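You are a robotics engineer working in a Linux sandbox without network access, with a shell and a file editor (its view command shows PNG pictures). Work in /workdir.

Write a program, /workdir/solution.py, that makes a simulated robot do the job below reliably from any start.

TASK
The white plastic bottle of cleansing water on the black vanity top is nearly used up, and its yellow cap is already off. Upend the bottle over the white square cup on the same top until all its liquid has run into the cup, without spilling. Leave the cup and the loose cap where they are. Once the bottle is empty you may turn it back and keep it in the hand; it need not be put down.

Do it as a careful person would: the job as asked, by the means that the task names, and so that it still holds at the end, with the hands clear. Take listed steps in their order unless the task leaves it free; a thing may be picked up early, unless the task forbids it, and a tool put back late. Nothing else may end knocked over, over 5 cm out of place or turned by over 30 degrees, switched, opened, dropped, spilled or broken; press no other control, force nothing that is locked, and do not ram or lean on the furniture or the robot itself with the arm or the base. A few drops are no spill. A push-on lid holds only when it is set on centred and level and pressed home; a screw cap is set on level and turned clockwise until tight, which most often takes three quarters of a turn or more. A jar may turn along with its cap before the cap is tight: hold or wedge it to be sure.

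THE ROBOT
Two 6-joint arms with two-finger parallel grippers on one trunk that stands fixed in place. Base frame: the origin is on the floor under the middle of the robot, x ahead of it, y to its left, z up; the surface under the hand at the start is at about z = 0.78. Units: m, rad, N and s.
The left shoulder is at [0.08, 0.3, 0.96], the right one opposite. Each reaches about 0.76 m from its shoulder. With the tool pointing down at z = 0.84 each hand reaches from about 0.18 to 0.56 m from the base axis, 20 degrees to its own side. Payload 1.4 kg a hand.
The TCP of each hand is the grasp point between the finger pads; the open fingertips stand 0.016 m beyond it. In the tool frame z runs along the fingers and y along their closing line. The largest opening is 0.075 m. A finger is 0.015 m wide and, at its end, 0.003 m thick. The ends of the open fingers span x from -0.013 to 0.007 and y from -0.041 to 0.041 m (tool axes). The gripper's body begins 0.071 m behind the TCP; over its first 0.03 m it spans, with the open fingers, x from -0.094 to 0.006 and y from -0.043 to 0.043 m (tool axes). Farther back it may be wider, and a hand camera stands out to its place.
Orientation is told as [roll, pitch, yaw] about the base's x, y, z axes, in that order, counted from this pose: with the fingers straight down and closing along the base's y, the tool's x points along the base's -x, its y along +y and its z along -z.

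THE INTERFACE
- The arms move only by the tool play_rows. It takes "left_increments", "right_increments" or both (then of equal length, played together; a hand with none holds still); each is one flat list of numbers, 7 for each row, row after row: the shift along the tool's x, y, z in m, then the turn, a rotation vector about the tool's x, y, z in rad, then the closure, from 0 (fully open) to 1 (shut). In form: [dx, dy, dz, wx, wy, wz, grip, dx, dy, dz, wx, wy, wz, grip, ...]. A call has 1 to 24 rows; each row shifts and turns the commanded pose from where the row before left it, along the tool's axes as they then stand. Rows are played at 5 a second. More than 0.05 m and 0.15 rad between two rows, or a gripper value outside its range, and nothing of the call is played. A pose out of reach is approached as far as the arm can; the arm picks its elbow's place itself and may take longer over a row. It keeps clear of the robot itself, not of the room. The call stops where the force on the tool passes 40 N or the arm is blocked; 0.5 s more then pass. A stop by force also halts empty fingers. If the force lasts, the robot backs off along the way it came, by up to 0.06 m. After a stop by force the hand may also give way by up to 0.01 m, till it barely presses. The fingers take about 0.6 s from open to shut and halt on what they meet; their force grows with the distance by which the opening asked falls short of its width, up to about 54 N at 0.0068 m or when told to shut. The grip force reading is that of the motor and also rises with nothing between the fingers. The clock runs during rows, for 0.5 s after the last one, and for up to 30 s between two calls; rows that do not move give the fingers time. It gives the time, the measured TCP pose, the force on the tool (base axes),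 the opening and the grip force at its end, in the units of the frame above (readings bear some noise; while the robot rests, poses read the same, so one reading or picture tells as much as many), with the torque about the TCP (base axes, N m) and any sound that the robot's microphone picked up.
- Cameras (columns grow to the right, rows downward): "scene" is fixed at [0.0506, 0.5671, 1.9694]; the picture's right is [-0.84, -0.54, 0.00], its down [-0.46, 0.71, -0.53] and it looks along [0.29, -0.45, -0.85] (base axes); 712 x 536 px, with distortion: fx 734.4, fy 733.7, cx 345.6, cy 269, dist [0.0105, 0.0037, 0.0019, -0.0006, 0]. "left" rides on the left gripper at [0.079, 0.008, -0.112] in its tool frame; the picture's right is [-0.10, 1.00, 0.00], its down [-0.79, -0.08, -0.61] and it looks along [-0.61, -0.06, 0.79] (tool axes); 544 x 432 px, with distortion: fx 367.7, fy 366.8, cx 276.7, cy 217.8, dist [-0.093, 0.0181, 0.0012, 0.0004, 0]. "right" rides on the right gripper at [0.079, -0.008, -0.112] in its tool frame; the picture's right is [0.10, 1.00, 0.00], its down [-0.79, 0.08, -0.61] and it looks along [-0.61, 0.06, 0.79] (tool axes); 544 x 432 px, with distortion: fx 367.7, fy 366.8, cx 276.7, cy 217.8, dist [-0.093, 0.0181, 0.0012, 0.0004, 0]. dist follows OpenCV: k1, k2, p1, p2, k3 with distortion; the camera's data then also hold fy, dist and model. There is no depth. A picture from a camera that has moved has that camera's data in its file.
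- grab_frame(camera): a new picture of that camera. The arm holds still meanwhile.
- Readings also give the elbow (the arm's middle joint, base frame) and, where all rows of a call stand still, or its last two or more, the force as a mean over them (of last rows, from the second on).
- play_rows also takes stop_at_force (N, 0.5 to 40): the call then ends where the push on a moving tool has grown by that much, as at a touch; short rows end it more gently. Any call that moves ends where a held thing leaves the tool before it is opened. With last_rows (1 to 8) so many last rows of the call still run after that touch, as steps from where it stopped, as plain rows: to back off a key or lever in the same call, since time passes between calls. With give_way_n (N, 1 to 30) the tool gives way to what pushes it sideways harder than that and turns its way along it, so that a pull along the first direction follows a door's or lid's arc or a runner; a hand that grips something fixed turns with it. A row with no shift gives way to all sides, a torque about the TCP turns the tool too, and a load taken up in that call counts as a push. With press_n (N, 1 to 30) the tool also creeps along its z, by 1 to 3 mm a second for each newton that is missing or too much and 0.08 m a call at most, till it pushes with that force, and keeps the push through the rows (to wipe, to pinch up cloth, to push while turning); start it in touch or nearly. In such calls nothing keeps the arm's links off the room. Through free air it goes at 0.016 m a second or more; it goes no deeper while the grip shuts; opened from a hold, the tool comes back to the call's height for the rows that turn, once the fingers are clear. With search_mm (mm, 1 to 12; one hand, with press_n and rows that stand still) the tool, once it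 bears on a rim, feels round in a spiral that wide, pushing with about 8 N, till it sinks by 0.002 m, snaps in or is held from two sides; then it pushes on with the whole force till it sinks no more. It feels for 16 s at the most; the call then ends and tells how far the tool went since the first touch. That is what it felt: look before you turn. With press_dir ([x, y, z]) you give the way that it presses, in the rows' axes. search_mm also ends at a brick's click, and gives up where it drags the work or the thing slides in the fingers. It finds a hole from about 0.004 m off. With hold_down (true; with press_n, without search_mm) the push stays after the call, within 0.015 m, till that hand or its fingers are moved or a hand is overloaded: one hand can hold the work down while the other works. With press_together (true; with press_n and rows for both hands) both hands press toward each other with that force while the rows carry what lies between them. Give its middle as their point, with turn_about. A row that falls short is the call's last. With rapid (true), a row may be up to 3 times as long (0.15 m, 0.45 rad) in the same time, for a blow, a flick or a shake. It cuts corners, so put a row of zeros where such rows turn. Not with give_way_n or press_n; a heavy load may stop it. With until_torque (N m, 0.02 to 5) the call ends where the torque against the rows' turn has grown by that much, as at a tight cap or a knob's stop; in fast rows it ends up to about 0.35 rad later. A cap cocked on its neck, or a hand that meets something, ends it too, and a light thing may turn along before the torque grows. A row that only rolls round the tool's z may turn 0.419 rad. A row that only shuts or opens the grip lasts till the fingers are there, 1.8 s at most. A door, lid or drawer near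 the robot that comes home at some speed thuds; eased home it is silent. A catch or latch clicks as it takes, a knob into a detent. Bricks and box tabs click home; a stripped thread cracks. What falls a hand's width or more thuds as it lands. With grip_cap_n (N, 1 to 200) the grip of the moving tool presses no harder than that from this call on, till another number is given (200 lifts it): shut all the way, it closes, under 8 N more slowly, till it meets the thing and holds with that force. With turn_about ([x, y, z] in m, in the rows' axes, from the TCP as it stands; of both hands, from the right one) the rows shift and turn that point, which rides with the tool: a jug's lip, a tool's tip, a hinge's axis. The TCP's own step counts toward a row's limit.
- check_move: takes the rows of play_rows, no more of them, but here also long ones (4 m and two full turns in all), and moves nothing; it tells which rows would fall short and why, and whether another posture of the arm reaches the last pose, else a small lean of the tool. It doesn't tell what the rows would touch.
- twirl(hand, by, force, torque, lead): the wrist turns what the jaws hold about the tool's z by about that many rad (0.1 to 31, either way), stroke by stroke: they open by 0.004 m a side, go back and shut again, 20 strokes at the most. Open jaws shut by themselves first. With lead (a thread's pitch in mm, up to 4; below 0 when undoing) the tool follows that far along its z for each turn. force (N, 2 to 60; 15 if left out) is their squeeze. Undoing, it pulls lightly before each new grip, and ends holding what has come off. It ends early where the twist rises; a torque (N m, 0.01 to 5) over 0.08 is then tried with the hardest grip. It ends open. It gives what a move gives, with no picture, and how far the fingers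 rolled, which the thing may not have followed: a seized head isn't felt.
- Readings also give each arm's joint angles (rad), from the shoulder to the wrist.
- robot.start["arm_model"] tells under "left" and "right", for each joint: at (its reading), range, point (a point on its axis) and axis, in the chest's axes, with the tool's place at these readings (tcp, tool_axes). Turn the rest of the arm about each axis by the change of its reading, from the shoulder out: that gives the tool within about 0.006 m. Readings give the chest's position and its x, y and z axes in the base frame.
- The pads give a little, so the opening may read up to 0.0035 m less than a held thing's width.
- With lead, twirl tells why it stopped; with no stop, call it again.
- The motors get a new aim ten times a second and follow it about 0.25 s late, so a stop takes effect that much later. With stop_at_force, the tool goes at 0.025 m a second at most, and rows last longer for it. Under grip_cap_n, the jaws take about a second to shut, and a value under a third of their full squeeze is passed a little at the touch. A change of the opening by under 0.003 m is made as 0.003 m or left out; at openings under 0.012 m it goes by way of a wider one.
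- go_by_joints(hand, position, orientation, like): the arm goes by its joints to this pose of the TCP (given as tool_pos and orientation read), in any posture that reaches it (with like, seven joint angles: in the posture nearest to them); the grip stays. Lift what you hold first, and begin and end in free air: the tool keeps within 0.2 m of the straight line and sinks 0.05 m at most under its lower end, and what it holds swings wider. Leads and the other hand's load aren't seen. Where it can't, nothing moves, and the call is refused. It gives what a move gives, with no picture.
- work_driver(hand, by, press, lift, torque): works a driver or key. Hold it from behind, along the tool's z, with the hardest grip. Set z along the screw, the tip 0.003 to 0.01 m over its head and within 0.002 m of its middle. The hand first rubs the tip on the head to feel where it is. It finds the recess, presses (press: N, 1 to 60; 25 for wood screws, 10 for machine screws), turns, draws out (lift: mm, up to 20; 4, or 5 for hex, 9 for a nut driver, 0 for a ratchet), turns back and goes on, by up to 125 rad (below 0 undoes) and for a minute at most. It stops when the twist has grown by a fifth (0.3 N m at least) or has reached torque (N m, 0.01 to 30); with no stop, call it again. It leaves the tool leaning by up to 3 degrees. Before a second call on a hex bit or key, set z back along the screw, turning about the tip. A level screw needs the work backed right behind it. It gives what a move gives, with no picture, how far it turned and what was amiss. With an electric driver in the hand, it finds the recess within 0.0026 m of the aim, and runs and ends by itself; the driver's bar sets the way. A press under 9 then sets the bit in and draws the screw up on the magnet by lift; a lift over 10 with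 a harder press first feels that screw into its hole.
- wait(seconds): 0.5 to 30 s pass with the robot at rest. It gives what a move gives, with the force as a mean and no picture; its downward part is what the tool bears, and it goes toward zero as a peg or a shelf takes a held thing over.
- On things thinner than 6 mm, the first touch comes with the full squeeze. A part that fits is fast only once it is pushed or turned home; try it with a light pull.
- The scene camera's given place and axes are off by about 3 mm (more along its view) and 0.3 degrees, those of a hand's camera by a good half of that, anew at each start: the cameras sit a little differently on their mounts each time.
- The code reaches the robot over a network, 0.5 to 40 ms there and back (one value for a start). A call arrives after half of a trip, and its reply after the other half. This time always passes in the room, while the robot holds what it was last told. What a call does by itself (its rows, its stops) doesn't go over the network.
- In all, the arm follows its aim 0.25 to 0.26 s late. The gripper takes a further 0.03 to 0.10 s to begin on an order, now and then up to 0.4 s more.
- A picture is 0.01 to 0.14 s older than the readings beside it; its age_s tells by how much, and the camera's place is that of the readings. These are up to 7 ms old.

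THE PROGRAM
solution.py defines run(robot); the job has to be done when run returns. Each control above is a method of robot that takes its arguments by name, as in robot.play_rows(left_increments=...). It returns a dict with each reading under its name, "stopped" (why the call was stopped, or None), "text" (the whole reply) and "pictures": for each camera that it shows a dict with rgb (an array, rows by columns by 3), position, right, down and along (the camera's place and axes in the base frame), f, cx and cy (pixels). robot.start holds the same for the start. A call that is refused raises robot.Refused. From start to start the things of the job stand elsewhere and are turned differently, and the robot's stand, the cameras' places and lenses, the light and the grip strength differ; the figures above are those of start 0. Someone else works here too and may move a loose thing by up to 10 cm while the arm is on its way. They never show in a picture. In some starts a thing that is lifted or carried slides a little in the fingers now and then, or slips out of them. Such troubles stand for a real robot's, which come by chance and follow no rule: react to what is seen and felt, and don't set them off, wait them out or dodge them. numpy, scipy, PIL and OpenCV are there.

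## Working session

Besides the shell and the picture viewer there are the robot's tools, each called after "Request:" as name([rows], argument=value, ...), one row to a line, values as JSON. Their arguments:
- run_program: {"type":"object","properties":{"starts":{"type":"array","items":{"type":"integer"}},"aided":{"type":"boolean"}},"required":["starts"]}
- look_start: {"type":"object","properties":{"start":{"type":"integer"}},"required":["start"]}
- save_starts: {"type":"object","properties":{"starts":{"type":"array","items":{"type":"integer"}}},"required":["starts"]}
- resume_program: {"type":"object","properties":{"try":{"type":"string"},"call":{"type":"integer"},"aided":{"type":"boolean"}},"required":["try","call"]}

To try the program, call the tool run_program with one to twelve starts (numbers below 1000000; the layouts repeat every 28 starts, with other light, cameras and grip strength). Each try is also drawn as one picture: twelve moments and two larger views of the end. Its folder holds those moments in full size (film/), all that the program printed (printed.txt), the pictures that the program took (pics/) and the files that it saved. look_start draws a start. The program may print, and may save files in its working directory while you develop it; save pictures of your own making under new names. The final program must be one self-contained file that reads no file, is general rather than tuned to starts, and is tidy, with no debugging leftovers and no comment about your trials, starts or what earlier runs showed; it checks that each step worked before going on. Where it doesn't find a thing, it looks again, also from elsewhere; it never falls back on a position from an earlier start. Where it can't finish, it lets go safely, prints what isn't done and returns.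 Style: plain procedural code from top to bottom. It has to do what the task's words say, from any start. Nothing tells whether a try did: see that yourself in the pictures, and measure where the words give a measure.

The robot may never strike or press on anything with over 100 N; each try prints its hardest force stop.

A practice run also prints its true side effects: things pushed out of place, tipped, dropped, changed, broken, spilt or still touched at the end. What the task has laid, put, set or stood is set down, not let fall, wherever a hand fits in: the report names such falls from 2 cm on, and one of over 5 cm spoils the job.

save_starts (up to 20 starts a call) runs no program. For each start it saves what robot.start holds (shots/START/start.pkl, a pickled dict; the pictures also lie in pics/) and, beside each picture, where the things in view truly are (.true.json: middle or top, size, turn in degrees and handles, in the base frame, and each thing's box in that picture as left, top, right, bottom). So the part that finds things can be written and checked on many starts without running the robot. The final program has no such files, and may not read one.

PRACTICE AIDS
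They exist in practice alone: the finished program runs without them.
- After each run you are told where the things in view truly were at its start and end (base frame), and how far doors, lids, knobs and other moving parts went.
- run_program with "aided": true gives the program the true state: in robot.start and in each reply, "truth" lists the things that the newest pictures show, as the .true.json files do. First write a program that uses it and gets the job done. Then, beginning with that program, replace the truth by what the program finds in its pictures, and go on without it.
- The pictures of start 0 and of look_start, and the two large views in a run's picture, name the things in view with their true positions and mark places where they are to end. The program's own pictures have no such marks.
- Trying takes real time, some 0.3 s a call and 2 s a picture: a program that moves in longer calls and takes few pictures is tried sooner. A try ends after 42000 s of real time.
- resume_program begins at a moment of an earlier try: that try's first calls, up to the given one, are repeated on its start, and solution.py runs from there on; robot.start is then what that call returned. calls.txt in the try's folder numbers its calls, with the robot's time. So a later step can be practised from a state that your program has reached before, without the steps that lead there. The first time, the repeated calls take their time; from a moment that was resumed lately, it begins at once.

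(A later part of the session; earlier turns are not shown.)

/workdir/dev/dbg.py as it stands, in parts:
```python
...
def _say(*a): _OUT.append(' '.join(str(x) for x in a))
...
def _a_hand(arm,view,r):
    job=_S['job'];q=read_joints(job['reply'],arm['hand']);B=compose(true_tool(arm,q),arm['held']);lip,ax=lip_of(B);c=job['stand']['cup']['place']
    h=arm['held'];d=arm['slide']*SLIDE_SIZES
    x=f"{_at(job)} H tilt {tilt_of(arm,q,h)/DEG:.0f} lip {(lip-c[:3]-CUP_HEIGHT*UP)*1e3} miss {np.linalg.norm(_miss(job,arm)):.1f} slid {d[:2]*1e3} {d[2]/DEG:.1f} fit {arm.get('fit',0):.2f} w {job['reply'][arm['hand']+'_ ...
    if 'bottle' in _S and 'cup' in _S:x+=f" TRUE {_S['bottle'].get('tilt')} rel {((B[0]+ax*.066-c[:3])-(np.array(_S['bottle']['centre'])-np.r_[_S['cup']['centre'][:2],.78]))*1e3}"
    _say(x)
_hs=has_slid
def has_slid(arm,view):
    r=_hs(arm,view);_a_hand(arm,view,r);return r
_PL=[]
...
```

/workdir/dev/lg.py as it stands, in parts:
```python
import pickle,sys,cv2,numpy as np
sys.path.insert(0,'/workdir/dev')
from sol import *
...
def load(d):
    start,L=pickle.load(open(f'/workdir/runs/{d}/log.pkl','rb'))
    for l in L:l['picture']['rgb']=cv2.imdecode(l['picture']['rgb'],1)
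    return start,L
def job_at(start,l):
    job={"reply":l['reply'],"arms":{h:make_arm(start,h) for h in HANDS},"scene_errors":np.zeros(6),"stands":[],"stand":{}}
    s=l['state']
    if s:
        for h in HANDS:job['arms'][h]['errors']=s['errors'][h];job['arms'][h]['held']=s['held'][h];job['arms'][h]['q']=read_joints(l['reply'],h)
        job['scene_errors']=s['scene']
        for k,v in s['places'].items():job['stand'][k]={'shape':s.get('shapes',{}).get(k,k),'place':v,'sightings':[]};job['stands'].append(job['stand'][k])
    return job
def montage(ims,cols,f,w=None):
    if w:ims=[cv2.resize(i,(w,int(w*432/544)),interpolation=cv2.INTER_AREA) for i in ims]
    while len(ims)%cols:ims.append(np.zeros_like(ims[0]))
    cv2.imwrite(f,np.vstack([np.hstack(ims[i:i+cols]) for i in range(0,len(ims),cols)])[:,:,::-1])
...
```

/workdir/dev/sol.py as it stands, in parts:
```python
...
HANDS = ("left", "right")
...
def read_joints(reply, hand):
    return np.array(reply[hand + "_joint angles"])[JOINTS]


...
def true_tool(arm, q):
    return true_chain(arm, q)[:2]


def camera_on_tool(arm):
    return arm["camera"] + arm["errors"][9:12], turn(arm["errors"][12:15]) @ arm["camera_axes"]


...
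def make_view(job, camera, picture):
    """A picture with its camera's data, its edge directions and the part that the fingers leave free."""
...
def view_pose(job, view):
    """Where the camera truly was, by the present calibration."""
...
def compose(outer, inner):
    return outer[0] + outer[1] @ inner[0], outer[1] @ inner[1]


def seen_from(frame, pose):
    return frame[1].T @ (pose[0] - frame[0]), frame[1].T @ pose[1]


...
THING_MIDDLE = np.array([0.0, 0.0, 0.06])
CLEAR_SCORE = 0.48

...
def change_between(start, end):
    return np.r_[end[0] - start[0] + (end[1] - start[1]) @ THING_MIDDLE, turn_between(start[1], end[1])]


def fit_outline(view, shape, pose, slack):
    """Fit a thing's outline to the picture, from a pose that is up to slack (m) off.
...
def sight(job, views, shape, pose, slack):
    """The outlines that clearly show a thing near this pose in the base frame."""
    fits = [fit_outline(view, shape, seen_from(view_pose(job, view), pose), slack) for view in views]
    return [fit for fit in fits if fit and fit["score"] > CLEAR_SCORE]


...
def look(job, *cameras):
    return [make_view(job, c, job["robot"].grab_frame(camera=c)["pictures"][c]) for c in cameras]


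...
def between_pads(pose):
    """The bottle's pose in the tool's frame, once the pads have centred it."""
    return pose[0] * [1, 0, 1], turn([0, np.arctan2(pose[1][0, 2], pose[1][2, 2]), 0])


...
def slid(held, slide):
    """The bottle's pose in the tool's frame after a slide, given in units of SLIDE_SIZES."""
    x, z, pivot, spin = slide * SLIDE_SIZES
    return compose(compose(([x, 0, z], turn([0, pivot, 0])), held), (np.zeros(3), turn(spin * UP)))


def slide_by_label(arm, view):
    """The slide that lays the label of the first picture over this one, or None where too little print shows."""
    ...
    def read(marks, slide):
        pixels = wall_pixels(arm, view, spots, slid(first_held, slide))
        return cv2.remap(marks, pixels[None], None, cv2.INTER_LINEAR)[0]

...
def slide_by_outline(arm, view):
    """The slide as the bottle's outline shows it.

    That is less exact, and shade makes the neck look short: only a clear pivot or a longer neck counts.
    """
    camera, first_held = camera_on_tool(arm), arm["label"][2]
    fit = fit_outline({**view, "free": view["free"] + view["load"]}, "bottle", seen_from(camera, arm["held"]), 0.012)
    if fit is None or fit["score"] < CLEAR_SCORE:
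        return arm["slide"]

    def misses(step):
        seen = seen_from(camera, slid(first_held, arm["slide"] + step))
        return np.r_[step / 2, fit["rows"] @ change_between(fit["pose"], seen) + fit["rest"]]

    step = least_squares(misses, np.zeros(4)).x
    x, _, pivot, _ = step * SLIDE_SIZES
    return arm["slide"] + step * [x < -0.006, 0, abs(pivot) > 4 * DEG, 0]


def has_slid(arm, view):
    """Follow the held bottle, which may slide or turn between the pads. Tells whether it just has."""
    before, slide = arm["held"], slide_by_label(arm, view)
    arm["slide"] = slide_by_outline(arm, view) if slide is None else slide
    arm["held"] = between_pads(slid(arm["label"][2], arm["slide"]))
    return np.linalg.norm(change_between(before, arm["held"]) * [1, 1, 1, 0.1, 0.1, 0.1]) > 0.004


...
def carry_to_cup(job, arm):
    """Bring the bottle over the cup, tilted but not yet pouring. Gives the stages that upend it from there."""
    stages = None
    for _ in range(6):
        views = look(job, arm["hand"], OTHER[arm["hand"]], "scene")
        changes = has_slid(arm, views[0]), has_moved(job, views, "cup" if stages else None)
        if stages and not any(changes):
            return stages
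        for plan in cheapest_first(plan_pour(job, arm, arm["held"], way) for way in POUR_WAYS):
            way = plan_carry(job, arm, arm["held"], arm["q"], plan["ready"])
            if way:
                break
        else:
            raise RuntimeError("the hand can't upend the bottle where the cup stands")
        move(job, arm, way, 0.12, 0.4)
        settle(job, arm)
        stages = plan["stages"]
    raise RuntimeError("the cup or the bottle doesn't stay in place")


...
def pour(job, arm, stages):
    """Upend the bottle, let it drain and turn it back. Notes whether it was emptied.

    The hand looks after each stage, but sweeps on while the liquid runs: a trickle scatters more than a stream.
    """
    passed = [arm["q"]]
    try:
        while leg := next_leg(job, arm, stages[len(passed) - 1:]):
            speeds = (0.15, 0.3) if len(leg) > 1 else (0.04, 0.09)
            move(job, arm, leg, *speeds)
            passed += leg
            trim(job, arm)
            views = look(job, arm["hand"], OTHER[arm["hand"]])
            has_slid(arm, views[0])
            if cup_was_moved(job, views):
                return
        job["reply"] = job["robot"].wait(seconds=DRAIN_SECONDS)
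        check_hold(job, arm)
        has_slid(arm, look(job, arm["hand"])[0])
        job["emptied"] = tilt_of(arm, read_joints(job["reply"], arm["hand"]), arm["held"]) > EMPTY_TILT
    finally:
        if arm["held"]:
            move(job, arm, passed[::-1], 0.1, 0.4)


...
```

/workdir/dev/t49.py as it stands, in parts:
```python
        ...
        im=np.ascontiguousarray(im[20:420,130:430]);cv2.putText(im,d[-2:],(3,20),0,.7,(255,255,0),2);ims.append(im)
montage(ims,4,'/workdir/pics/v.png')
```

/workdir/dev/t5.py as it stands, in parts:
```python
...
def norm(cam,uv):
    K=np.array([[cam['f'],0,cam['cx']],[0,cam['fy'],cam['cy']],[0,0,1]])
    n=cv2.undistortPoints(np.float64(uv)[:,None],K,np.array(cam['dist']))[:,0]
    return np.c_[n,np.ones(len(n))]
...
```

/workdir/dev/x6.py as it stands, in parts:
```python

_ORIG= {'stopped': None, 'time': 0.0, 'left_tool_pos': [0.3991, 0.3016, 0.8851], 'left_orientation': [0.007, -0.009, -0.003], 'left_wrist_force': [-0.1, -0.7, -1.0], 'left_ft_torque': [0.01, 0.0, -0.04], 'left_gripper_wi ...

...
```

```bash
cd /workdir; cat runs/025_start63/out.txt | sed 's/array//g' | cut -c1-230 | head -60; ls runs/025_start63 runs/025_start63/film
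```

```text
PRINT Trouble: resumed
[24 t92]  locate fallen bottle #0 l0.80/2.4 l0.85/2.6 l0.74/3.9 l0.75/3.4 l0.71/2.1 r0.90/6.1 r0.93/6.3 r0.93/6.2 r0.93/6.5 r0.92/4.7 s0.88/2.1 42.3s
[24 t92]  locate cup #1 l0.74/5.6 l0.83/6.3 l0.83/4.6 l0.85/3.8 l0.76/3.8 r0.84/4.0 r0.90/3.8 r0.84/4.8 r0.85/3.6 s0.64/2.0 8.1s
  adjust {'bottle': ([ 0.5, -1.2]), 'cup': ([ 5.8, -2.8])} 0.7s
rack [758.4 185. ] {'left': ([ 0. ,  0.3, -0.1,  3.3,  1.8, -2.2]), 'right': ([-0.7,  0.2, -0. , -1.5, -0.7, -1.4])}
[24 t92] GRASP left 0 -40 5.3
[29 t127]  locate fallen bottle #0 l0.68/1.7 r0.90/1.1 s0.88/0.4 0.0s
[29 t127]  locate cup #1 l0.87/1.3 r0.83/0.6 s0.63/1.2 0.0s
  adjust {'bottle': ([ 0.9, -1.1]), 'cup': ([ 5.8, -2.7])} 0.6s
  settled [ -1.2   1.7 -10.6]
[36 t134]  locate fallen bottle #0 r0.88/1.1 s0.85/0.3 2.8s
[36 t134]  locate cup #1 r0.49/0.8 s0.63/1.2 0.0s
  adjust {'bottle': ([ 1. , -0.9]), 'cup': ([ 5.7, -2.3])} 0.7s
  settled [-1.6 -1.1 -0.7]
[41 t142]  locate fallen bottle #0 l0.82/4.5 r0.60/1.0 s0.55/0.4 0.1s
[41 t142]  locate cup #1 s0.63/1.1 0.4s
  adjust {'bottle': ([ 1.3, -0.4]), 'cup': ([ 5.3, -1.8])} 0.9s
[44 t152] GRASP left -6 -40 7.0
[49 t157]  locate fallen bottle #0 l0.77/3.0 r0.90/0.8 s0.88/0.4 0.0s
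[49 t157]  locate cup #1 l0.85/1.0 r0.83/0.3 s0.63/1.0 0.0s
  adjust {'bottle': ([ 1.6, -0.5]), 'cup': ([ 5.4, -2. ])} 0.9s
  settled [1.4 1.6 0.6]
[53 t162]  locate fallen bottle #0 r0.90/0.7 s0.89/0.3 0.0s
[53 t162]  locate cup #1 r0.62/1.3 s0.63/1.0 0.0s
  adjust {'bottle': ([ 1.6, -0.3]), 'cup': ([ 5.4, -1.8])} 0.7s
  settled [0.3 0.1 0.8]
[58 t166]  locate fallen bottle #0 l0.59/2.5 r0.63/0.6 s0.48/1.0 0.1s
[58 t166]  locate cup #1 s0.63/1.1 0.4s
  adjust {'bottle': ([ 1.7, -0.3]), 'cup': ([ 5.6, -1.7])} 1.4s
  settled [0.5 0.6 0.5]
[67 t178] H tilt 57 lip [ -40.1 -154.4  110.7] miss 8.8 slid [0. 0.] 0.0 fit 0.00 w 44.2  TRUE 109 rel [-42.8  26.6  20.1]
[67 t178]  locate cup #1 r0.74/0.6 s0.62/1.0 0.0s
  adjust {'cup': ([ 5.5, -1.7])} 1.0s
  settled [-0.9  0.1 -2.3]
[73 t184] H tilt 66 lip [-12.5   5.8 127.1] miss 2.5 slid [0. 0.] 0.0 fit 0.00 w 44.2  TRUE 117 rel [-44.8  15.2  26.9]
[73 t184]  locate cup #1 r0.81/0.8 s0.63/1.0 0.0s
  adjust {'cup': ([ 5.4, -1.7])} 1.1s
[73 t184] POUR [21.3  7.6 -7.6  0. ] [  54.    47.6 -114.     0. ] 20
[76 t189] H tilt 63 lip [-5.7  2.9 72.1] miss 21.1 slid [0. 0.] 0.0 fit 0.00 w 44.2  TRUE 112 rel [-47.9  16.2  20.3]
[76 t189]  locate cup #1 r0.68/1.0 0.2s
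[79 t192] H tilt 71 lip [-11.1   3.7  47.3] miss 2.8 slid [0. 0.] 0.0 fit 0.00 w 43.4  TRUE 98 rel [-49.5  15.8  17.6]
[79 t192]  locate cup #1 r0.64/1.0 0.3s
[82 t195] H tilt 77 lip [-10.3   2.6  43. ] miss 6.7 slid [0. 0.] 0.0 fit 0.00 w 43.4  TRUE 99 rel [-47.9  15.8  19.5]
[82 t195]  locate cup #1 r0.63/1.2 0.3s
[85 t198] H tilt 82 lip [-8.7  1.2 38.6] miss 12.0 slid [0. 0.] 0.0 fit 0.00 w 43.4  TRUE 99 rel [-46.6  16.4  21. ]
[85 t198]  locate cup #1 r0.63/0.9 0.3s
[88 t203] H tilt 126 lip [-6.4 14.6  8.4] miss 5.3 slid [0. 0.] 0.0 fit 0.00 w 42.8  TRUE 103 rel [-26.   28.5  27.1]
[88 t203]  locate cup #1 r0.63/3.6 0.3s
[91 t207] H tilt 132 lip [-7.1 13.1  8.2] miss 6.5 slid [0. 0.] 0.0 fit 0.00 w 42.6  TRUE 105 rel [-20.8  28.7  29.1]
[91 t207]  locate cup #1 r0.65/4.4 0.3s
[94 t211] H tilt 139 lip [-8.7 13.5  3.8] miss 11.5 slid [0. 0.] 0.0 fit 0.00 w 42.3  TRUE 104 rel [-14.5  27.7  30.7]
[94 t211]  locate cup #1 r0.66/4.5 0.4s
[97 t214] H tilt 144 lip [-3.7 11.4  4.4] miss 10.3 slid [0. 0.] 0.0 fit 0.00 w 42.3  TRUE 106 rel [-11.   25.7  34.9]
[97 t214]  locate cup #1 r0.65/4.5 0.4s
[100 t218] H tilt 150 lip [-1.3  7.  13.1] miss 1.3 slid [0. 0.] 0.0 fit 0.00 w 42.3  TRUE 110 rel [-6.6 22.3 36.9]
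[100 t218]  locate cup #1 r0.67/4.6 0.3s
!!STOP 101 stopped in row 13 (left hand): the held thing left the tool; the commanded pose is now the measured one []
PRINT Trouble: the bottle slipped out of the fingers
[125 t255]  locate bottle NOT FOUND
[125 t255]  locate cup #2 l0.53/7.7 l0.52/6.5 l0.69/6.2 l0.77/3.7 l0.53/5.0 r0.65/5.1 r0.87/4.9 r0.71/4.7 r0.83/4.0 8.6s
runs/025_start63:
calls.txt
film
film.png
log.pkl
out.txt
pics
plays.pkl
printed.txt
solution.py

runs/025_start63/film:
00_58s.png
01_76s.png
02_92s.png
03_134s.png
04_152s.png
05_166s.png
06_184s.png
07_218s.png
08_255s.png
09_341s.png
10_395s.png
11_417s.png
```

View /workdir/runs/025_start63/film.png

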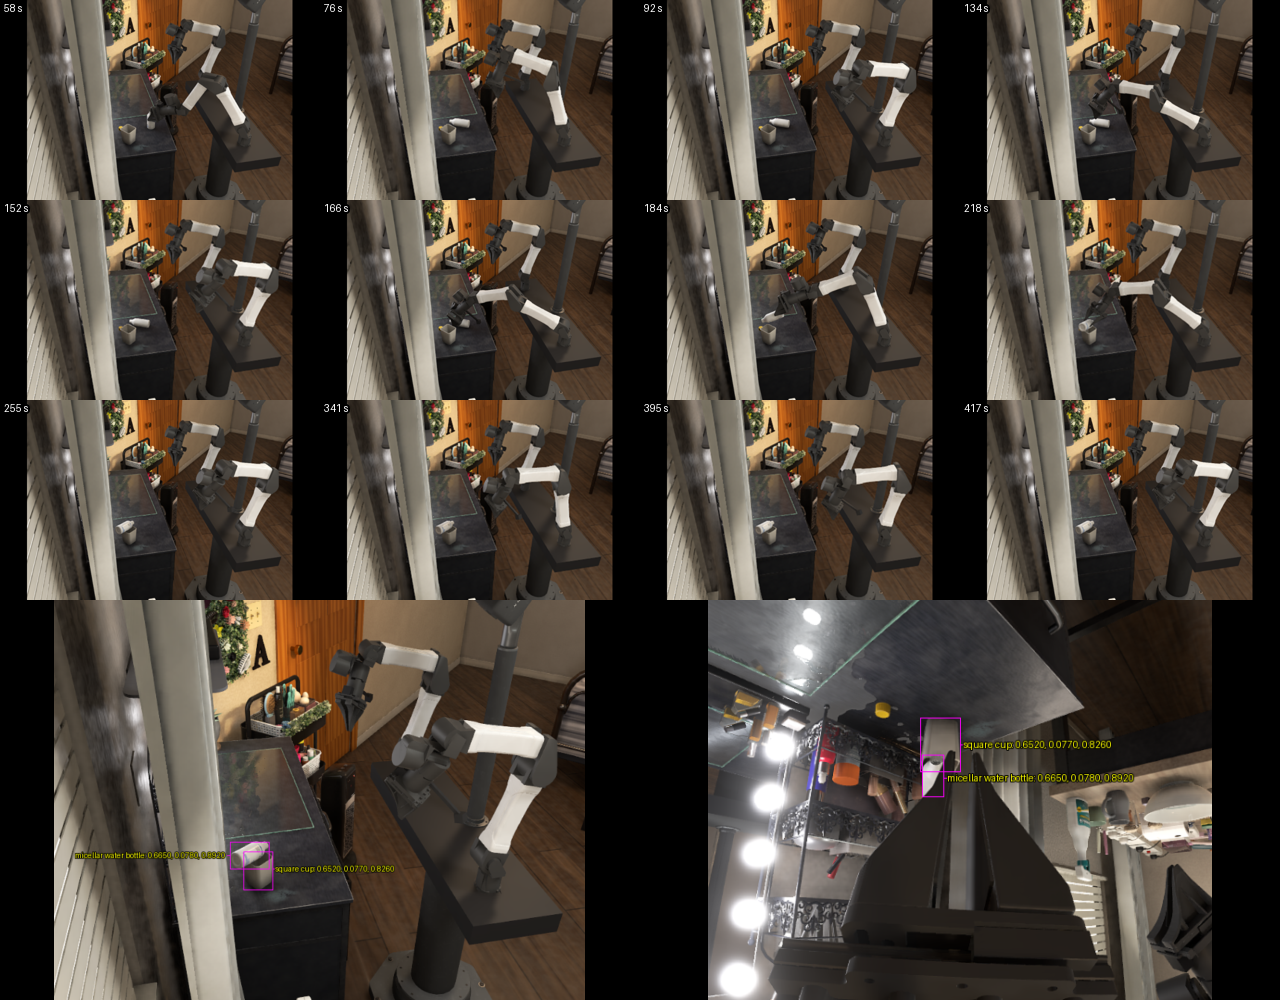

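```bash
cd /workdir && cat > dev/t54.py <<'E'
import sys;sys.path.insert(0,'/workdir/dev')
from lg import *
start,L=load(sys.argv[1]);a,b=int(sys.argv[2]),int(sys.argv[3])
ims=[]
for l in L:
    if a<=l['n']<=b and l['camera']!='scene':
        im=np.ascontiguousarray(l['picture']['rgb']).copy()
        t=l['truth']['bottle']
        cv2.putText(im,f"{l['n']} {l['camera']} {t['tilt'] if t and 'tilt' in t else ''}",(5,20),0,.7,(255,255,0),2);ims.append(im);print(l['n'],l['camera'],t,l['reply']['left_gripper_width'],l['reply']['left_gripper_force'],l['reply']['left_wrist_force'])
montage(ims,3,'/workdir/pics/v.png',w=480)
E
python dev/t54.py 025_start63 55 72 | cut -c1-260
```

```text
56 left {'name': 'micellar water bottle', 'centre': [0.576, -0.059, 0.804], 'size': [0.048, 0.048, 0.133], 'yaw': 65.0, 'tilt': 90, 'foot_top_z': [0.771, 0.837]} 0.075 0.1 [1.2, 0.6, 1.9]
57 right {'name': 'micellar water bottle', 'centre': [0.576, -0.059, 0.804], 'size': [0.048, 0.048, 0.133], 'yaw': 65.0, 'tilt': 90, 'foot_top_z': [0.771, 0.837]} 0.075 0.1 [1.2, 0.6, 1.9]
62 left {'name': 'micellar water bottle', 'centre': [0.576, -0.059, 0.804], 'size': [0.048, 0.048, 0.133], 'yaw': 66.0, 'tilt': 90, 'foot_top_z': [0.771, 0.837]} 0.0462 17.6 [-0.4, 0.3, 0.8]
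65 left {'name': 'micellar water bottle', 'centre': [0.606, -0.081, 0.94], 'size': [0.048, 0.048, 0.133], 'yaw': 94.0, 'tilt': 109, 'foot_top_z': [0.888, 0.991]} 0.0442 17.6 [4.6, -2.9, -0.8]
66 right {'name': 'micellar water bottle', 'centre': [0.606, -0.081, 0.94], 'size': [0.048, 0.048, 0.133], 'yaw': 94.0, 'tilt': 109, 'foot_top_z': [0.888, 0.991]} 0.0442 17.6 [4.6, -2.9, -0.8]
71 left {'name': 'micellar water bottle', 'centre': [0.633, 0.092, 0.959], 'size': [0.048, 0.048, 0.133], 'yaw': 101.0, 'tilt': 117, 'foot_top_z': [0.899, 1.02]} 0.0442 17.1 [3.5, -1.4, -1.6]
72 right {'name': 'micellar water bottle', 'centre': [0.633, 0.092, 0.959], 'size': [0.048, 0.048, 0.133], 'yaw': 101.0, 'tilt': 117, 'foot_top_z': [0.899, 1.02]} 0.0442 17.1 [3.5, -1.4, -1.6]
```

View /workdir/pics/v.png

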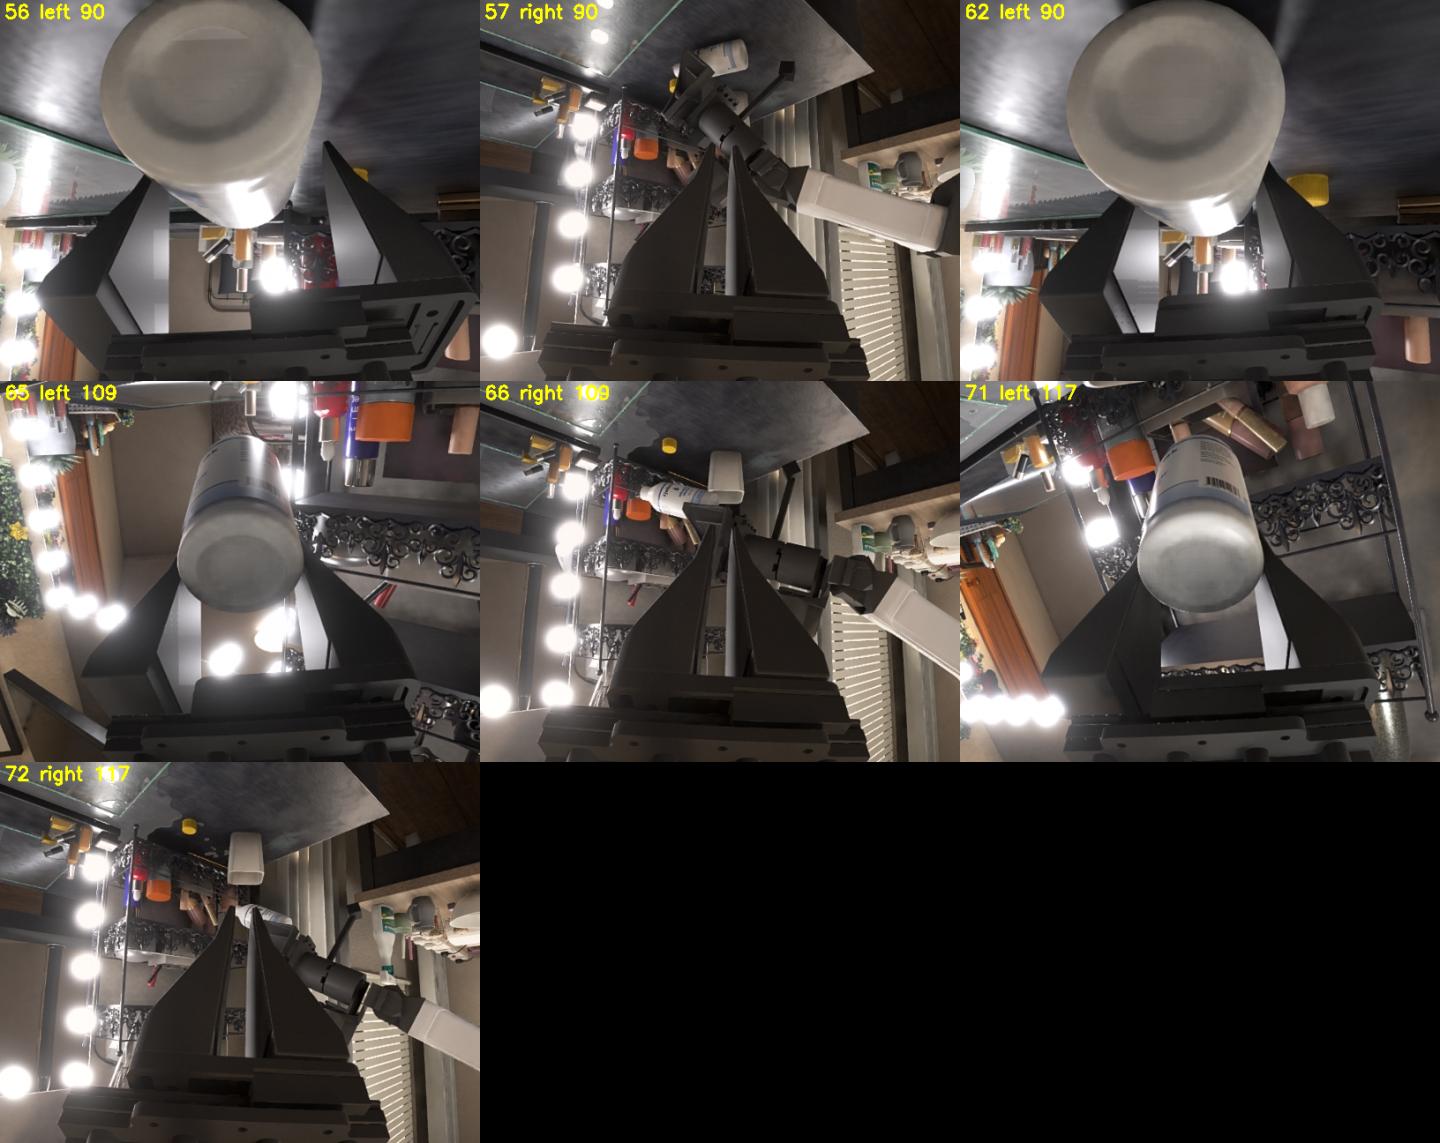

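```bash
cd /workdir && grep -l "slipped" runs/*/out.txt; for d in $(grep -l "slipped" runs/*/out.txt); do echo == $d; grep -n -B4 -A2 "left the tool\|slipped" $d | sed 's/array//g' | cut -c1-210 | head -14; done; grep -h "SLID" runs/*/out.txt | cut -c1-170 | head -30
```

```text
runs/021_start35/out.txt
runs/021_start37/out.txt
runs/023_start63/out.txt
runs/025_start63/out.txt
== runs/021_start35/out.txt
14-[38 t54]  locate bottle #0 r0.61/0.8 0.3s
15-[38 t54]  locate cup #1 r0.70/1.0 s0.66/0.6 0.0s
16-  adjust {'bottle': ([ 2.4, -0.9]), 'cup': ([ 2.9, -0.7])} 0.8s
17-  settled [ 0.  -0.7 -1.7]
18:!!STOP 42 stopped in row 5 (left hand): the held thing left the tool; the commanded pose is now the measured one []
19:PRINT Trouble: the bottle slipped out of the fingers
20-[66 t93]  locate bottle #2 l0.54/1.3 l0.61/1.8 l0.51/1.1 l0.49/0.7 r0.74/1.2 r0.92/0.7 r0.92/0.3 r0.85/1.0 r0.90/0.6 s0.89/0.5 1.6s
21-[66 t93]  locate cup #3 l0.71/4.8 l0.84/4.3 l0.85/2.9 l0.87/2.7 l0.77/2.8 r0.84/2.6 r0.89/2.3 r0.65/2.3 r0.67/1.1 s0.66/2.1 7.3s
== runs/021_start37/out.txt
14-[36 t53]  locate bottle #0 r0.63/0.8 s0.59/0.4 0.1s
15-[36 t53]  locate cup #1 s0.78/0.6 0.4s
16-  adjust {'bottle': ([ 0.7, -0. ]), 'cup': ([2.8, 0.9])} 0.6s
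17-  settled [-0.4 -0.2 -0.3]
18:!!STOP 40 stopped in row 7 (left hand): the held thing left the tool; the commanded pose is now the measured one []
19:PRINT Trouble: the bottle slipped out of the fingers
20-[64 t92]  locate bottle NOT FOUND
21-[64 t92]  locate cup #2 l0.72/7.4 l0.80/6.2 l0.86/5.9 l0.90/4.5 l0.83/4.3 r0.83/3.9 r0.86/6.3 r0.82/4.6 s0.80/3.9 7.6s
== runs/023_start63/out.txt
14-[36 t51]  locate bottle #0 r0.59/0.4 0.3s
15-[36 t51]  locate cup #1 r0.69/0.7 s0.62/1.1 0.0s
16-  adjust {'bottle': ([ 4.1, -0.8]), 'cup': ([ 4.6, -0.4])} 0.8s
17-  settled [ 0.4  0.8 -2.3]
18:!!STOP 41 stopped in row 6 (left hand): the held thing left the tool; the commanded pose is now the measured one []
19:PRINT Trouble: the bottle slipped out of the fingers
20-[65 t92]  locate bottle NOT FOUND
21-[65 t92]  locate cup #2 l0.74/4.0 l0.84/4.2 l0.84/3.2 l0.88/2.9 l0.77/2.6 r0.83/2.9 r0.89/2.3 r0.85/2.4 r0.81/1.5 s0.63/1.5 8.0s
== runs/025_start63/out.txt
53-[97 t214] H tilt 144 lip [-3.7 11.4  4.4] miss 10.3 slid [0. 0.] 0.0 fit 0.00 w 42.3  TRUE 106 rel [-11.   25.7  34.9]
54-[97 t214]  locate cup #1 r0.65/4.5 0.4s
55-[100 t218] H tilt 150 lip [-1.3  7.  13.1] miss 1.3 slid [0. 0.] 0.0 fit 0.00 w 42.3  TRUE 110 rel [-6.6 22.3 36.9]
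56-[100 t218]  locate cup #1 r0.67/4.6 0.3s
57:!!STOP 101 stopped in row 13 (left hand): the held thing left the tool; the commanded pose is now the measured one []
58:PRINT Trouble: the bottle slipped out of the fingers
59-[125 t255]  locate bottle NOT FOUND
60-[125 t255]  locate cup #2 l0.53/7.7 l0.52/6.5 l0.69/6.2 l0.77/3.7 l0.53/5.0 r0.65/5.1 r0.87/4.9 r0.71/4.7 r0.83/4.0 8.6s
[55 t77] H tilt 70 lip [-11.5 -12.3  61.3] miss 8.4 slid [ 1.6 -0.4] -5.0 w 44.8 SLID TRUE 70 rel [-2.3  0.9  0.9]
[62 t84] H tilt 64 lip [-16.5  13.5  58.5] miss 2.4 slid [-11.   -1.6] -24.6 w 45.6 SLID TRUE 82 rel [ 1.5 -8.1  1.3]
[65 t88] H tilt 88 lip [24.9 17.9 32.7] miss 2.1 slid [-0.6  0.4] -0.6 w 45.6 SLID TRUE 88 rel [ 2.5  3.  -0.5]
[68 t92] H tilt 73 lip [-12.9  11.   38.3] miss 13.7 slid [-11.2  -2.1] -25.3 w 45.6 SLID TRUE 93 rel [ -1.9 -11.    1.4]
[77 t109] H tilt 63 lip [ -2.5  16.8 133.3] miss 3.6 slid [-0.   0.1] -0.0 w 45.6 SLID TRUE 63 rel [ 2.4  0.1 -0.7]
[96 t130] H tilt 64 lip [-16.7  12.4  60. ] miss 2.3 slid [-11.3  -1.6] -24.9 w 45.6 SLID TRUE 82 rel [ 1.4 -8.4  1.1]
[99 t134] H tilt 88 lip [25.5 17.5 33. ] miss 2.5 slid [-0.4  0.2] -0.4 w 45.6 SLID TRUE 88 rel [ 3.   3.6 -0.1]
[102 t137] H tilt 72 lip [-13.4  11.3  39.3] miss 14.5 slid [-11.2  -3. ] -26.2 w 45.6 SLID TRUE 94 rel [ -2.  -10.1   1.6]
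[111 t155] H tilt 64 lip [ -2.9  19.1 127.5] miss 8.4 slid [-0.   0.1] 0.0 w 45.6 SLID TRUE 63 rel [2.3 1.7 0.3]
[116 t159] H tilt 48 lip [-22.2  12.7 153. ] miss 1.3 slid [-10.4  -1.2] -22.4 w 45.6 SLID TRUE 63 rel [ 4.  -7.8  3.2]
[117 t159] H tilt 63 lip [ -4.3  17.3 135. ] miss 1.3 slid [-0.  0.] -0.0 w 45.6 SLID TRUE 63 rel [ 1.5  0.6 -1. ]
[198 t288] H tilt 73 lip [-12.3   8.3  52.4] miss 2.0 slid [-10.3  -3.4] -24.8 w 45.6 SLID TRUE 94 rel [ -4.  -11.7   2.5]
[207 t306] H tilt 63 lip [ -2.6  16.9 127.6] miss 8.9 slid [-0. -0.] 0.1 w 45.6 SLID TRUE 63 rel [1.1 0.4 1.3]
[229 t334] H tilt 88 lip [ 7.2 13.8 37.2] miss 2.7 slid [-0.1  0.1] -0.1 w 45.6 SLID TRUE 88 rel [ 0.3 -1.4  0.6]
[232 t338] H tilt 73 lip [-13.6  10.4  53.2] miss 1.6 slid [-10.5  -3.5] -25.6 w 45.6 SLID TRUE 94 rel [ -4.1 -10.9   2.4]
[235 t341] H tilt 98 lip [28.2 14.9 28.7] miss 3.1 slid [-0.6  0.4] -0.7 w 45.6 SLID TRUE 99 rel [1.1 0.8 1.5]
[238 t345] H tilt 83 lip [-7.4  7.3 31. ] miss 15.9 slid [-8.7 -2.8] -21.8 w 45.6 SLID TRUE 103 rel [-5.  -9.3  2.7]
[244 t351] H tilt 91 lip [ 9.8 14.5 56.1] miss 3.2 slid [-9.8 -2.8] -23.7 w 45.6 SLID TRUE 113 rel [-4.6 -9.1 -0.7]
[247 t354] H tilt 118 lip [28.  26.6 37.7] miss 1.1 slid [-0.3  0.1] -0.3 w 45.6 SLID TRUE 118 rel [ 0.5 -2.8  0.2]
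[118 t180] H tilt 103 lip [ 0.9 -4.9  7.7] miss 1.1 slid [-3.4  2.4] 1.3 fit 0.87 w 44.9 SLID TRUE 101 rel [0.3 1.2 0.9]
[88 t115] H tilt 124 lip [ 6.1  9.4 26.2] miss 1.2 slid [10.8  0. ] 0.0 fit 0.17 w 46.3 SLID TRUE 124 rel [3.1 4.4 9.6]
[50 t69] H tilt 65 lip [-14.9   3.6 128.5] miss 4.4 slid [3.5 1.1] 1.2 fit 0.82 w 45.2 SLID TRUE 64 rel [-1.4  0.8  3.2]
```

```bash
cd /workdir && ls runs | tr '\n' ' '; cat > dev/t55.py <<'E'
import sys,glob,os;sys.path.insert(0,'/workdir/dev')
from lg import *
np.set_printoptions(precision=2,suppress=True,linewidth=200)
for d in sorted(glob.glob('/workdir/runs/02[0-5]_*')):
    d=os.path.basename(d)
    try:start,L=load(d)
    except Exception as e:continue
    if 'arm_model' not in start:start=load('023_start63')[0]
    out=[]
    for l in L:
        s=l['state'];c=l['camera']
        if not s or c=='scene' or s['held'][c] is None:continue
        job=job_at(start,l);arm=job['arms'][c];v=make_view(job,c,l['picture'])
        fit=fit_outline({**v,"free":v["free"]+v["load"]},"bottle",seen_from(camera_on_tool(arm),arm["held"]),0.012)
        out.append(-1 if fit is None else fit['score'])
    print(d,np.array(out))
E
python dev/t55.py
```

```text
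003_start0 004_start9 005_start0 005_start25 006_start0 007_start0 008_start0 008_start1 008_start12 008_start16 008_start20 008_start22 008_start4 008_start6 009_start0 010_start1 010_start12 010_start16 010_start20 010_start22 010_start4 010_start6 011_start26 012_start0 013_start7 014_start30 014_start31 014_start33 014_start36 014_start38 014_start39 014_start43 014_start44 015_start33 016_start33 017_start44 018_start26 018_start36 018_start39 018_start43 018_start44 018_start7 019_start36 019_start43 019_start44 019_start7 020_start36 020_start43 021_start35 021_start37 021_start46 021_start48 021_start54 021_start55 022_start35 022_start37 023_start63 024_start63 025_start63 020_start36 [0.43 0.36 0.74 0.77 0.77 0.75 0.87 0.84 0.69 0.79 0.74 0.68 0.69 0.77]
020_start43 [0.31 0.49 0.75 0.79 0.81 0.78 0.95 0.78 0.86 0.85 0.8  0.76 0.77 0.63]
021_start35 [0.37 0.43 0.44 0.46 0.72 0.72 0.71 0.67 0.53 0.56 0.69 0.71 0.66 0.67]
021_start37 [0.47]
021_start46 [0.8  0.78 0.8  0.81 0.81 0.77 0.78 0.76 0.82 0.79 0.82 0.79 0.79 0.74 0.68]
021_start48 [0.31 0.41 0.92 0.77 0.78 0.76 0.94 0.95 0.89 0.86 0.83 0.8  0.76 0.75 0.75]
021_start54 [0.43 0.57 0.77 0.77 0.73 0.69 0.63 0.66 0.74 0.6  0.58 0.62 0.71 0.71]
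021_start55 [0.63 0.77 0.84 0.7  0.67 0.64 0.66 0.69 0.73 0.64 0.74 0.75 0.73 0.71 0.65 0.65]
022_start35 [0.43 0.43 0.6  0.68 0.72 0.64 0.63 0.55 0.51 0.52 0.67 0.7  0.67 0.66]
022_start37 [0.42 0.55 0.79 0.8  0.77 0.73 0.77 0.8  0.77 0.77 0.74 0.68 0.79 0.8 ]
023_start63 [0.38]Traceback (most recent call last):
  File "/workdir/dev/t55.py", line 13, in <module>
    job=job_at(start,l);arm=job['arms'][c];v=make_view(job,c,l['picture'])
  File "/workdir/dev/lg.py", line 10, in job_at
    job={"reply":l['reply'],"arms":{h:make_arm(start,h) for h in HANDS},"scene_errors":np.zeros(6),"stands":[],"stand":{}}
                                      ~~~~~~~~^^^^^^^^^
  File "/workdir/dev/sol.py", line 73, in make_arm
    camera, camera_axes = read_camera(start["pictures"][hand])
                                      ~~~~~~~~~~~~~~~~~^^^^^^
KeyError: 'left'
```

```bash
cd /workdir && cat > dev/t55.py <<'E'
import sys,glob,os;sys.path.insert(0,'/workdir/dev')
from lg import *
np.set_printoptions(precision=2,suppress=True,linewidth=220)
for d in sorted(glob.glob('/workdir/runs/02[0-5]_*')):
    d=os.path.basename(d)
    try:start,L=load(d)
    except Exception as e:continue
    if d.startswith(('024','025')):start=load('023_start63')[0]
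    out={'own':[],'other':[],'scene':[]}
    for l in L:
        s=l['state'];c=l['camera']
        if not s:continue
        h=[h for h in HANDS if s['held'][h] is not None]
        if not h:continue
        job=job_at(start,l);arm=job['arms'][h[0]];v=make_view(job,c,l['picture'])
        B=compose(true_tool(arm,read_joints(l['reply'],h[0])),arm['held'])
        fit=fit_outline({**v,"free":v["free"]+v["load"]},"bottle",seen_from(view_pose(job,v),B),0.012)
        out['own' if c==h[0] else 'scene' if c=='scene' else 'other'].append(-1 if fit is None else fit['score'])
    if d>'021_start5':
      for k in out:print(d,k,np.array(out[k]))
E
python dev/t55.py; grep -ho "fit [0-9.]*" runs/01[89]_*/out.txt runs/02[0-4]_*/out.txt | sort | uniq -c | tr '\n' ' '
```

```text
021_start54 own [0.43 0.57 0.77 0.77 0.73 0.69 0.63 0.66 0.74 0.6  0.58 0.62 0.71 0.71]
021_start54 other [ 0.74 -1.    0.65  0.71  0.76  0.79  0.59 -1.   -1.   -1.   -1.   -1.    0.7 ]
021_start54 scene [0.56 0.62 0.58]
021_start55 own [0.63 0.77 0.84 0.7  0.67 0.64 0.66 0.69 0.73 0.64 0.74 0.75 0.73 0.71 0.65 0.65]
021_start55 other [-1.    0.58  0.58  0.65  0.74  0.7   0.69  0.72  0.51  0.5  -1.   -1.   -1.   -1.   -1.  ]
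021_start55 scene [0.49 0.38 0.41 0.33]
022_start35 own [0.43 0.43 0.6  0.68 0.72 0.64 0.63 0.55 0.51 0.52 0.67 0.7  0.67 0.66]
022_start35 other [ 0.64 -1.    0.73  0.71  0.78  0.84  0.6   0.68 -1.   -1.   -1.   -1.    0.69]
022_start35 scene [0.56 0.09 0.57]
022_start37 own [0.42 0.55 0.79 0.8  0.77 0.73 0.77 0.8  0.77 0.77 0.74 0.68 0.79 0.8 ]
022_start37 other [ 0.63 -1.    0.33  0.29  0.21  0.12 -1.   -1.   -1.   -1.   -1.   -1.    0.65]
022_start37 scene [0.61 0.14 0.59]
023_start63 own [0.38]
023_start63 other []
023_start63 scene []
025_start63 own [0.65 0.16 0.28 0.2  0.25 0.26 0.27 0.32 0.32 0.18 0.2  0.21]
025_start63 other [ 0.13  0.02  0.05  0.11  0.14  0.17  0.2   0.15 -0.    0.2   0.14]
025_start63 scene [0.08 0.13]
      1 fit        1 fit 0.01       1 fit 0.03       2 fit 0.04       1 fit 0.05       2 fit 0.09       1 fit 0.10       1 fit 0.12       3 fit 0.13       3 fit 0.14       2 fit 0.15       4 fit 0.16       2 fit 0.17       2 fit 0.18       2 fit 0.19       2 fit 0.20       2 fit 0.21       2 fit 0.22       3 fit 0.23       3 fit 0.24       4 fit 0.25       3 fit 0.26       1 fit 0.27       1 fit 0.28       3 fit 0.30       1 fit 0.31       1 fit 0.33       1 fit 0.37       1 fit 0.60       1 fit 0.64       2 fit 0.66       1 fit 0.67       4 fit 0.68       5 fit 0.69       9 fit 0.70       9 fit 0.71       3 fit 0.72       3 fit 0.73       3 fit 0.74       4 fit 0.75       1 fit 0.76       3 fit 0.77       2 fit 0.78       1 fit 0.79       3 fit 0.80       3 fit 0.81       5 fit 0.82       5 fit 0.83       2 fit 0.84       4 fit 0.85       5 fit 0.86      14 fit 0.87      13 fit 0.88      27 fit 0.89      19 fit 0.90      25 fit 0.91      24 fit 0.92      22 fit 0.93      12 fit 0.94      17 fit 0.95      13 fit 0.96       1 fit 0.97       1 fit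 0.98 
```

```bash
cd /workdir && python - <<'E'
import re
def sub(f,a,b):
    s=open(f).read();assert s.count(a)==1,(f,a,s.count(a));open(f,'w').write(s.replace(a,b))
f='src/p5_find.py'
sub(f,'''    """The slide as the bottle's outline shows it.
''','''    """The slide as the bottle's outline shows it, or None where it doesn't show.
''')
sub(f,'''    if fit is None or fit["score"] < CLEAR_SCORE:
        return arm["slide"]
''','''    if fit is None or fit["score"] < FAINT_SCORE:
        return None
    if fit["score"] < CLEAR_SCORE:
        return arm["slide"]
''')
s=open(f).read();i=s.index('def has_slid')
open(f,'w').write(s[:i]+'''def follow_bottle(arm, view):
    """Follow the held bottle, which may slide or turn between the pads. Tells whether the hand's view shows it."""
    slide = slide_by_label(arm, view)
    if slide is None:
        slide = slide_by_outline(arm, view)
    if slide is not None:
        arm["slide"], arm["held"] = slide, between_pads(slid(arm["label"][2], slide))
    return slide is not None


def has_slid(job, arm, views):
    """Look whether the bottle has slid in the hand, whose own view comes first. It has to show in one of them."""
    before = arm["held"]
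    pose = compose(true_tool(arm, read_joints(job["reply"], arm["hand"])), before)
    if not follow_bottle(arm, views[0]) and not sight(job, views[1:], "bottle", pose, 0.012):
        raise RuntimeError("the bottle no longer sits in the hand as it was taken")
    return np.linalg.norm(change_between(before, arm["held"]) * [1, 1, 1, 0.1, 0.1, 0.1]) > 0.004
''')
sub('src/p2_vision.py','CLEAR_SCORE = 0.48','CLEAR_SCORE, FAINT_SCORE = 0.48, 0.36')
f='src/p7_steps.py'
sub(f,'has_slid(arm, views[0]), has_moved','has_slid(job, arm, views), has_moved')
sub(f,'            has_slid(arm, views[0])\n','            follow_bottle(arm, views[0])\n')
sub(f,'        has_slid(arm, look(job, arm["hand"])[0])\n        job["emptied"]','        follow_bottle(arm, look(job, arm["hand"])[0])\n        job["emptied"]')
sub(f,'    has_slid(arm, look(job, arm["hand"])[0])\n','    follow_bottle(arm, look(job, arm["hand"])[0])\n')
f='dev/dbg.py'
sub(f,'''_hs=has_slid
def has_slid(arm,view):
    r=_hs(arm,view);_a_hand(arm,view,r);return r''','''_hs=follow_bottle
def follow_bottle(arm,view):
    b=arm['held'];r=_hs(arm,view);_a_hand(arm,view,np.linalg.norm(change_between(b,arm["held"])*[1,1,1,.1,.1,.1])>.004)
    if not r:_say('!!UNSEEN in own view')
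    return r''')
E
./mk.sh; cat dev/sol.py dev/dbg.py dev/x6.py dev/x3.py > solution.py; python -c "import solution"
```

```text
(no output)
```

Request:
resume_program(try="runs/023_start63", call=41, aided=true)

```text
start 63: the program ran to its end; ended at 265 s after 125 calls; force stops 0; side effects: none; picture: runs/026_start63/film.png
truly, at the start (base frame, m): micellar water bottle middle [0.505, -0.025, 0.846], turned 9.0 degrees; square cup middle [0.654, 0.077, 0.826], turned 132.0 degrees; wide vanity drawer middle [0.522, -0.307, 0.682], slid to 0.024 (shut 0.0, open 0.281); blush palette lid middle [0.454, -0.225, 0.662], turned to -0.0 degrees (shut 0.0, open 130.0); contour palette lid middle [0.463, -0.375, 0.662], turned to -0.0 degrees (shut 0.0, open 130.0); glass plate middle [0.607, -0.459, 0.782], turned -88.0 degrees; top vanity drawer middle [0.542, 0.032, 0.653], slid to 0.0 (shut 0.0, open 0.281); lid middle [0.69, -0.04, 0.789], turned -90.0 degrees; foundation bottle middle [0.792, 0.158, 0.862], turned -90.0 degrees; end vanity drawer middle [0.548, -0.674, 0.682], slid to 0.0 (shut 0.0, open 0.281)
truly, at the end (base frame, m): micellar water bottle middle [0.565, -0.051, 0.965], turned 28.0 degrees; square cup middle [0.654, 0.077, 0.826], turned 132.0 degrees; lid middle [0.69, -0.04, 0.789], turned -90.0 degrees; serum cap middle [0.79, -0.089, 0.906], turned -90.0 degrees; night cream cap middle [0.794, -0.039, 0.891], turned -90.0 degrees; blush stick cap middle [0.796, 0.027, 0.897], turned -90.0 degrees; serum bottle middle [0.79, -0.089, 0.857], turned -90.0 degrees; night cream jar middle [0.794, -0.039, 0.852], turned -90.0 degrees; trinket box middle [0.825, -0.067, 0.996], turned -90.0 degrees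; trinket box lid middle [0.825, -0.067, 1.029], turned to -0.0 degrees (shut 0.0, open 95.0); brow pencil cap middle [0.816, -0.025, 1.063], turned -90.0 degrees; blush stick middle [0.796, 0.027, 0.856], turned -90.0 degrees; pencil tub middle [0.825, 0.029, 1.007], turned -90.0 degrees; cosmetics rack middle [0.827, 0.042, 1.025], turned -90.0 degrees; concealer tube middle [0.796, 0.076, 0.866], turned -90.0 degrees; toner cap middle [0.852, -0.068, 0.939], turned -90.0 degrees
truly, parts that move: wide vanity drawer slides from 0 (shut) to 281 (open) mm: 24 at the start, 24 to 24 on the way, 24 at the end; blush palette lid turns from 0 (shut) to 130 (open) degrees: -0 at the start, -0 to -0 on the way, -0 at the end; contour palette lid turns from 0 (shut) to 130 (open) degrees: -0 at the start, -0 to -0 on the way, -0 at the end; top vanity drawer slides from 0 (shut) to 281 (open) mm: 0 at the start, 0 to 0 on the way, 0 at the end; end vanity drawer slides from 0 (shut) to 281 (open) mm: 0 at the start, 0 to 0 on the way, 0 at the end; trinket box lid turns from 0 (shut) to 95 (open) degrees: -0 at the start, -0 to -0 on the way, -0 at the end; lash case lid turns from 0 (shut) to 100 (open) degrees: -0 at the start, -0 to -0 on the way, -0 at the end; palette lid turns from 0 (shut) to 130 (open) degrees: -0 at the start, -0 to -0 on the way, -0 at the end
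Trouble: resumed|Done: the bottle was upended over the cup and has drained.
```

```bash
cd /workdir; grep -v "locate\|adjust" runs/026_start63/out.txt | sed 's/array//g' | cut -c1-170
```

```text
PRINT Trouble: resumed
rack [757.9 186.9] {'left': ([ 0.1,  0.2, -0.1,  3.3,  1.9, -1.9]), 'right': ([-0.6,  0.2,  0.1, -1.8, -0.7, -1.3])}
[24 t92] GRASP left 0 -40 5.3
  settled [-1.  -0.3  0.6]
  settled [ 0.1  0.6 -5.8]
[44 t152] GRASP left -6 -40 7.0
  settled [1.9 1.3 0. ]
  settled [0.8 0.2 1.6]
  settled [-0.5 -0.2 -3.3]
[70 t188] H tilt 56 lip [ -41.  -152.1  117.9] miss 5.8 slid [0. 0.] 0.0 fit 0.00 w 45.9  TRUE 56 rel [-0.1  0.3  2.5]
  settled [-0.2 -0.7  1.3]
[75 t194] H tilt 65 lip [-11.8   4.6 131.6] miss 1.5 slid [0. 0.] 0.0 fit 0.00 w 45.9  TRUE 65 rel [0.4 5.5 1.4]
[75 t194] POUR [21.3  7.6 -7.6  0. ] [  54.    47.6 -114.     0. ] 20
[78 t199] H tilt 66 lip [-14.    7.7  50.6] miss 3.3 slid [0. 0.] 0.0 fit 0.00 w 45.9  TRUE 66 rel [-1.1  5.1 -0.1]
[81 t202] H tilt 71 lip [-13.5   8.6  41.5] miss 5.3 slid [0. 0.] 0.0 fit 0.00 w 45.9  TRUE 71 rel [-2.1  2.5  0.3]
[84 t205] H tilt 77 lip [-12.7   6.8  38.7] miss 1.0 slid [0. 0.] 0.0 fit 0.00 w 45.9  TRUE 77 rel [-1.4  3.6 -0.1]
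[87 t208] H tilt 84 lip [-12.2   7.2  28.8] miss 1.0 slid [0. 0.] 0.0 fit 0.00 w 45.9  TRUE 83 rel [-2.1  3.3 -0.2]
[90 t213] H tilt 124 lip [-5.   8.5 12.8] miss 2.3 slid [0. 0.] 0.0 fit 0.00 w 45.9  TRUE 124 rel [-0.4  3.2 -0.6]
[93 t217] H tilt 131 lip [-5.1  9.8 12.4] miss 1.2 slid [0. 0.] 0.0 fit 0.00 w 45.9  TRUE 130 rel [-0.1  3.6  0.4]
[96 t220] H tilt 137 lip [-2.6  9.9 15.4] miss 2.0 slid [0. 0.] 0.0 fit 0.00 w 45.9  TRUE 136 rel [ 0.1  4.7 -0.9]
[99 t224] H tilt 143 lip [-2.   8.3 13. ] miss 1.0 slid [0. 0.] 0.0 fit 0.00 w 45.9  TRUE 143 rel [0.3 4.5 1.1]
[102 t228] H tilt 150 lip [-2.   7.7 10.8] miss 3.3 slid [0. 0.] 0.0 fit 0.00 w 45.9  TRUE 149 rel [-0.1  3.2  0.6]
[105 t232] H tilt 156 lip [-0.2  5.1 10.5] miss 3.7 slid [0. 0.] 0.0 fit 0.00 w 45.9  TRUE 156 rel [0.6 3.5 1.1]
[108 t234] H tilt 160 lip [ 1.2  3.3 21.2] miss 7.6 slid [0. 0.] 0.0 fit 0.00 w 45.9  TRUE 159 rel [0.2 2.7 0.5]
[111 t237] H tilt 164 lip [-0.7  3.7 15.2] miss 1.3 slid [0. 0.] 0.0 fit 0.00 w 45.9  TRUE 164 rel [0.7 3.4 1. ]
[114 t240] H tilt 167 lip [-3.5  3.4 15.2] miss 1.8 slid [0. 0.] 0.0 fit 0.00 w 45.9  TRUE 167 rel [0.4 3.9 1.2]
[117 t243] H tilt 167 lip [-1.7 -0.6 15.3] miss 2.5 slid [0. 0.] 0.0 fit 0.00 w 45.9  TRUE 167 rel [0.4 3.4 1.4]
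[119 t252] H tilt 167 lip [-1.8 -0.5 14.2] miss 2.0 slid [0. 0.] 0.0 fit 0.00 w 45.9  TRUE 167 rel [0.3 3.4 0.2]
PRINT Done: the bottle was upended over the cup and has drained.
```

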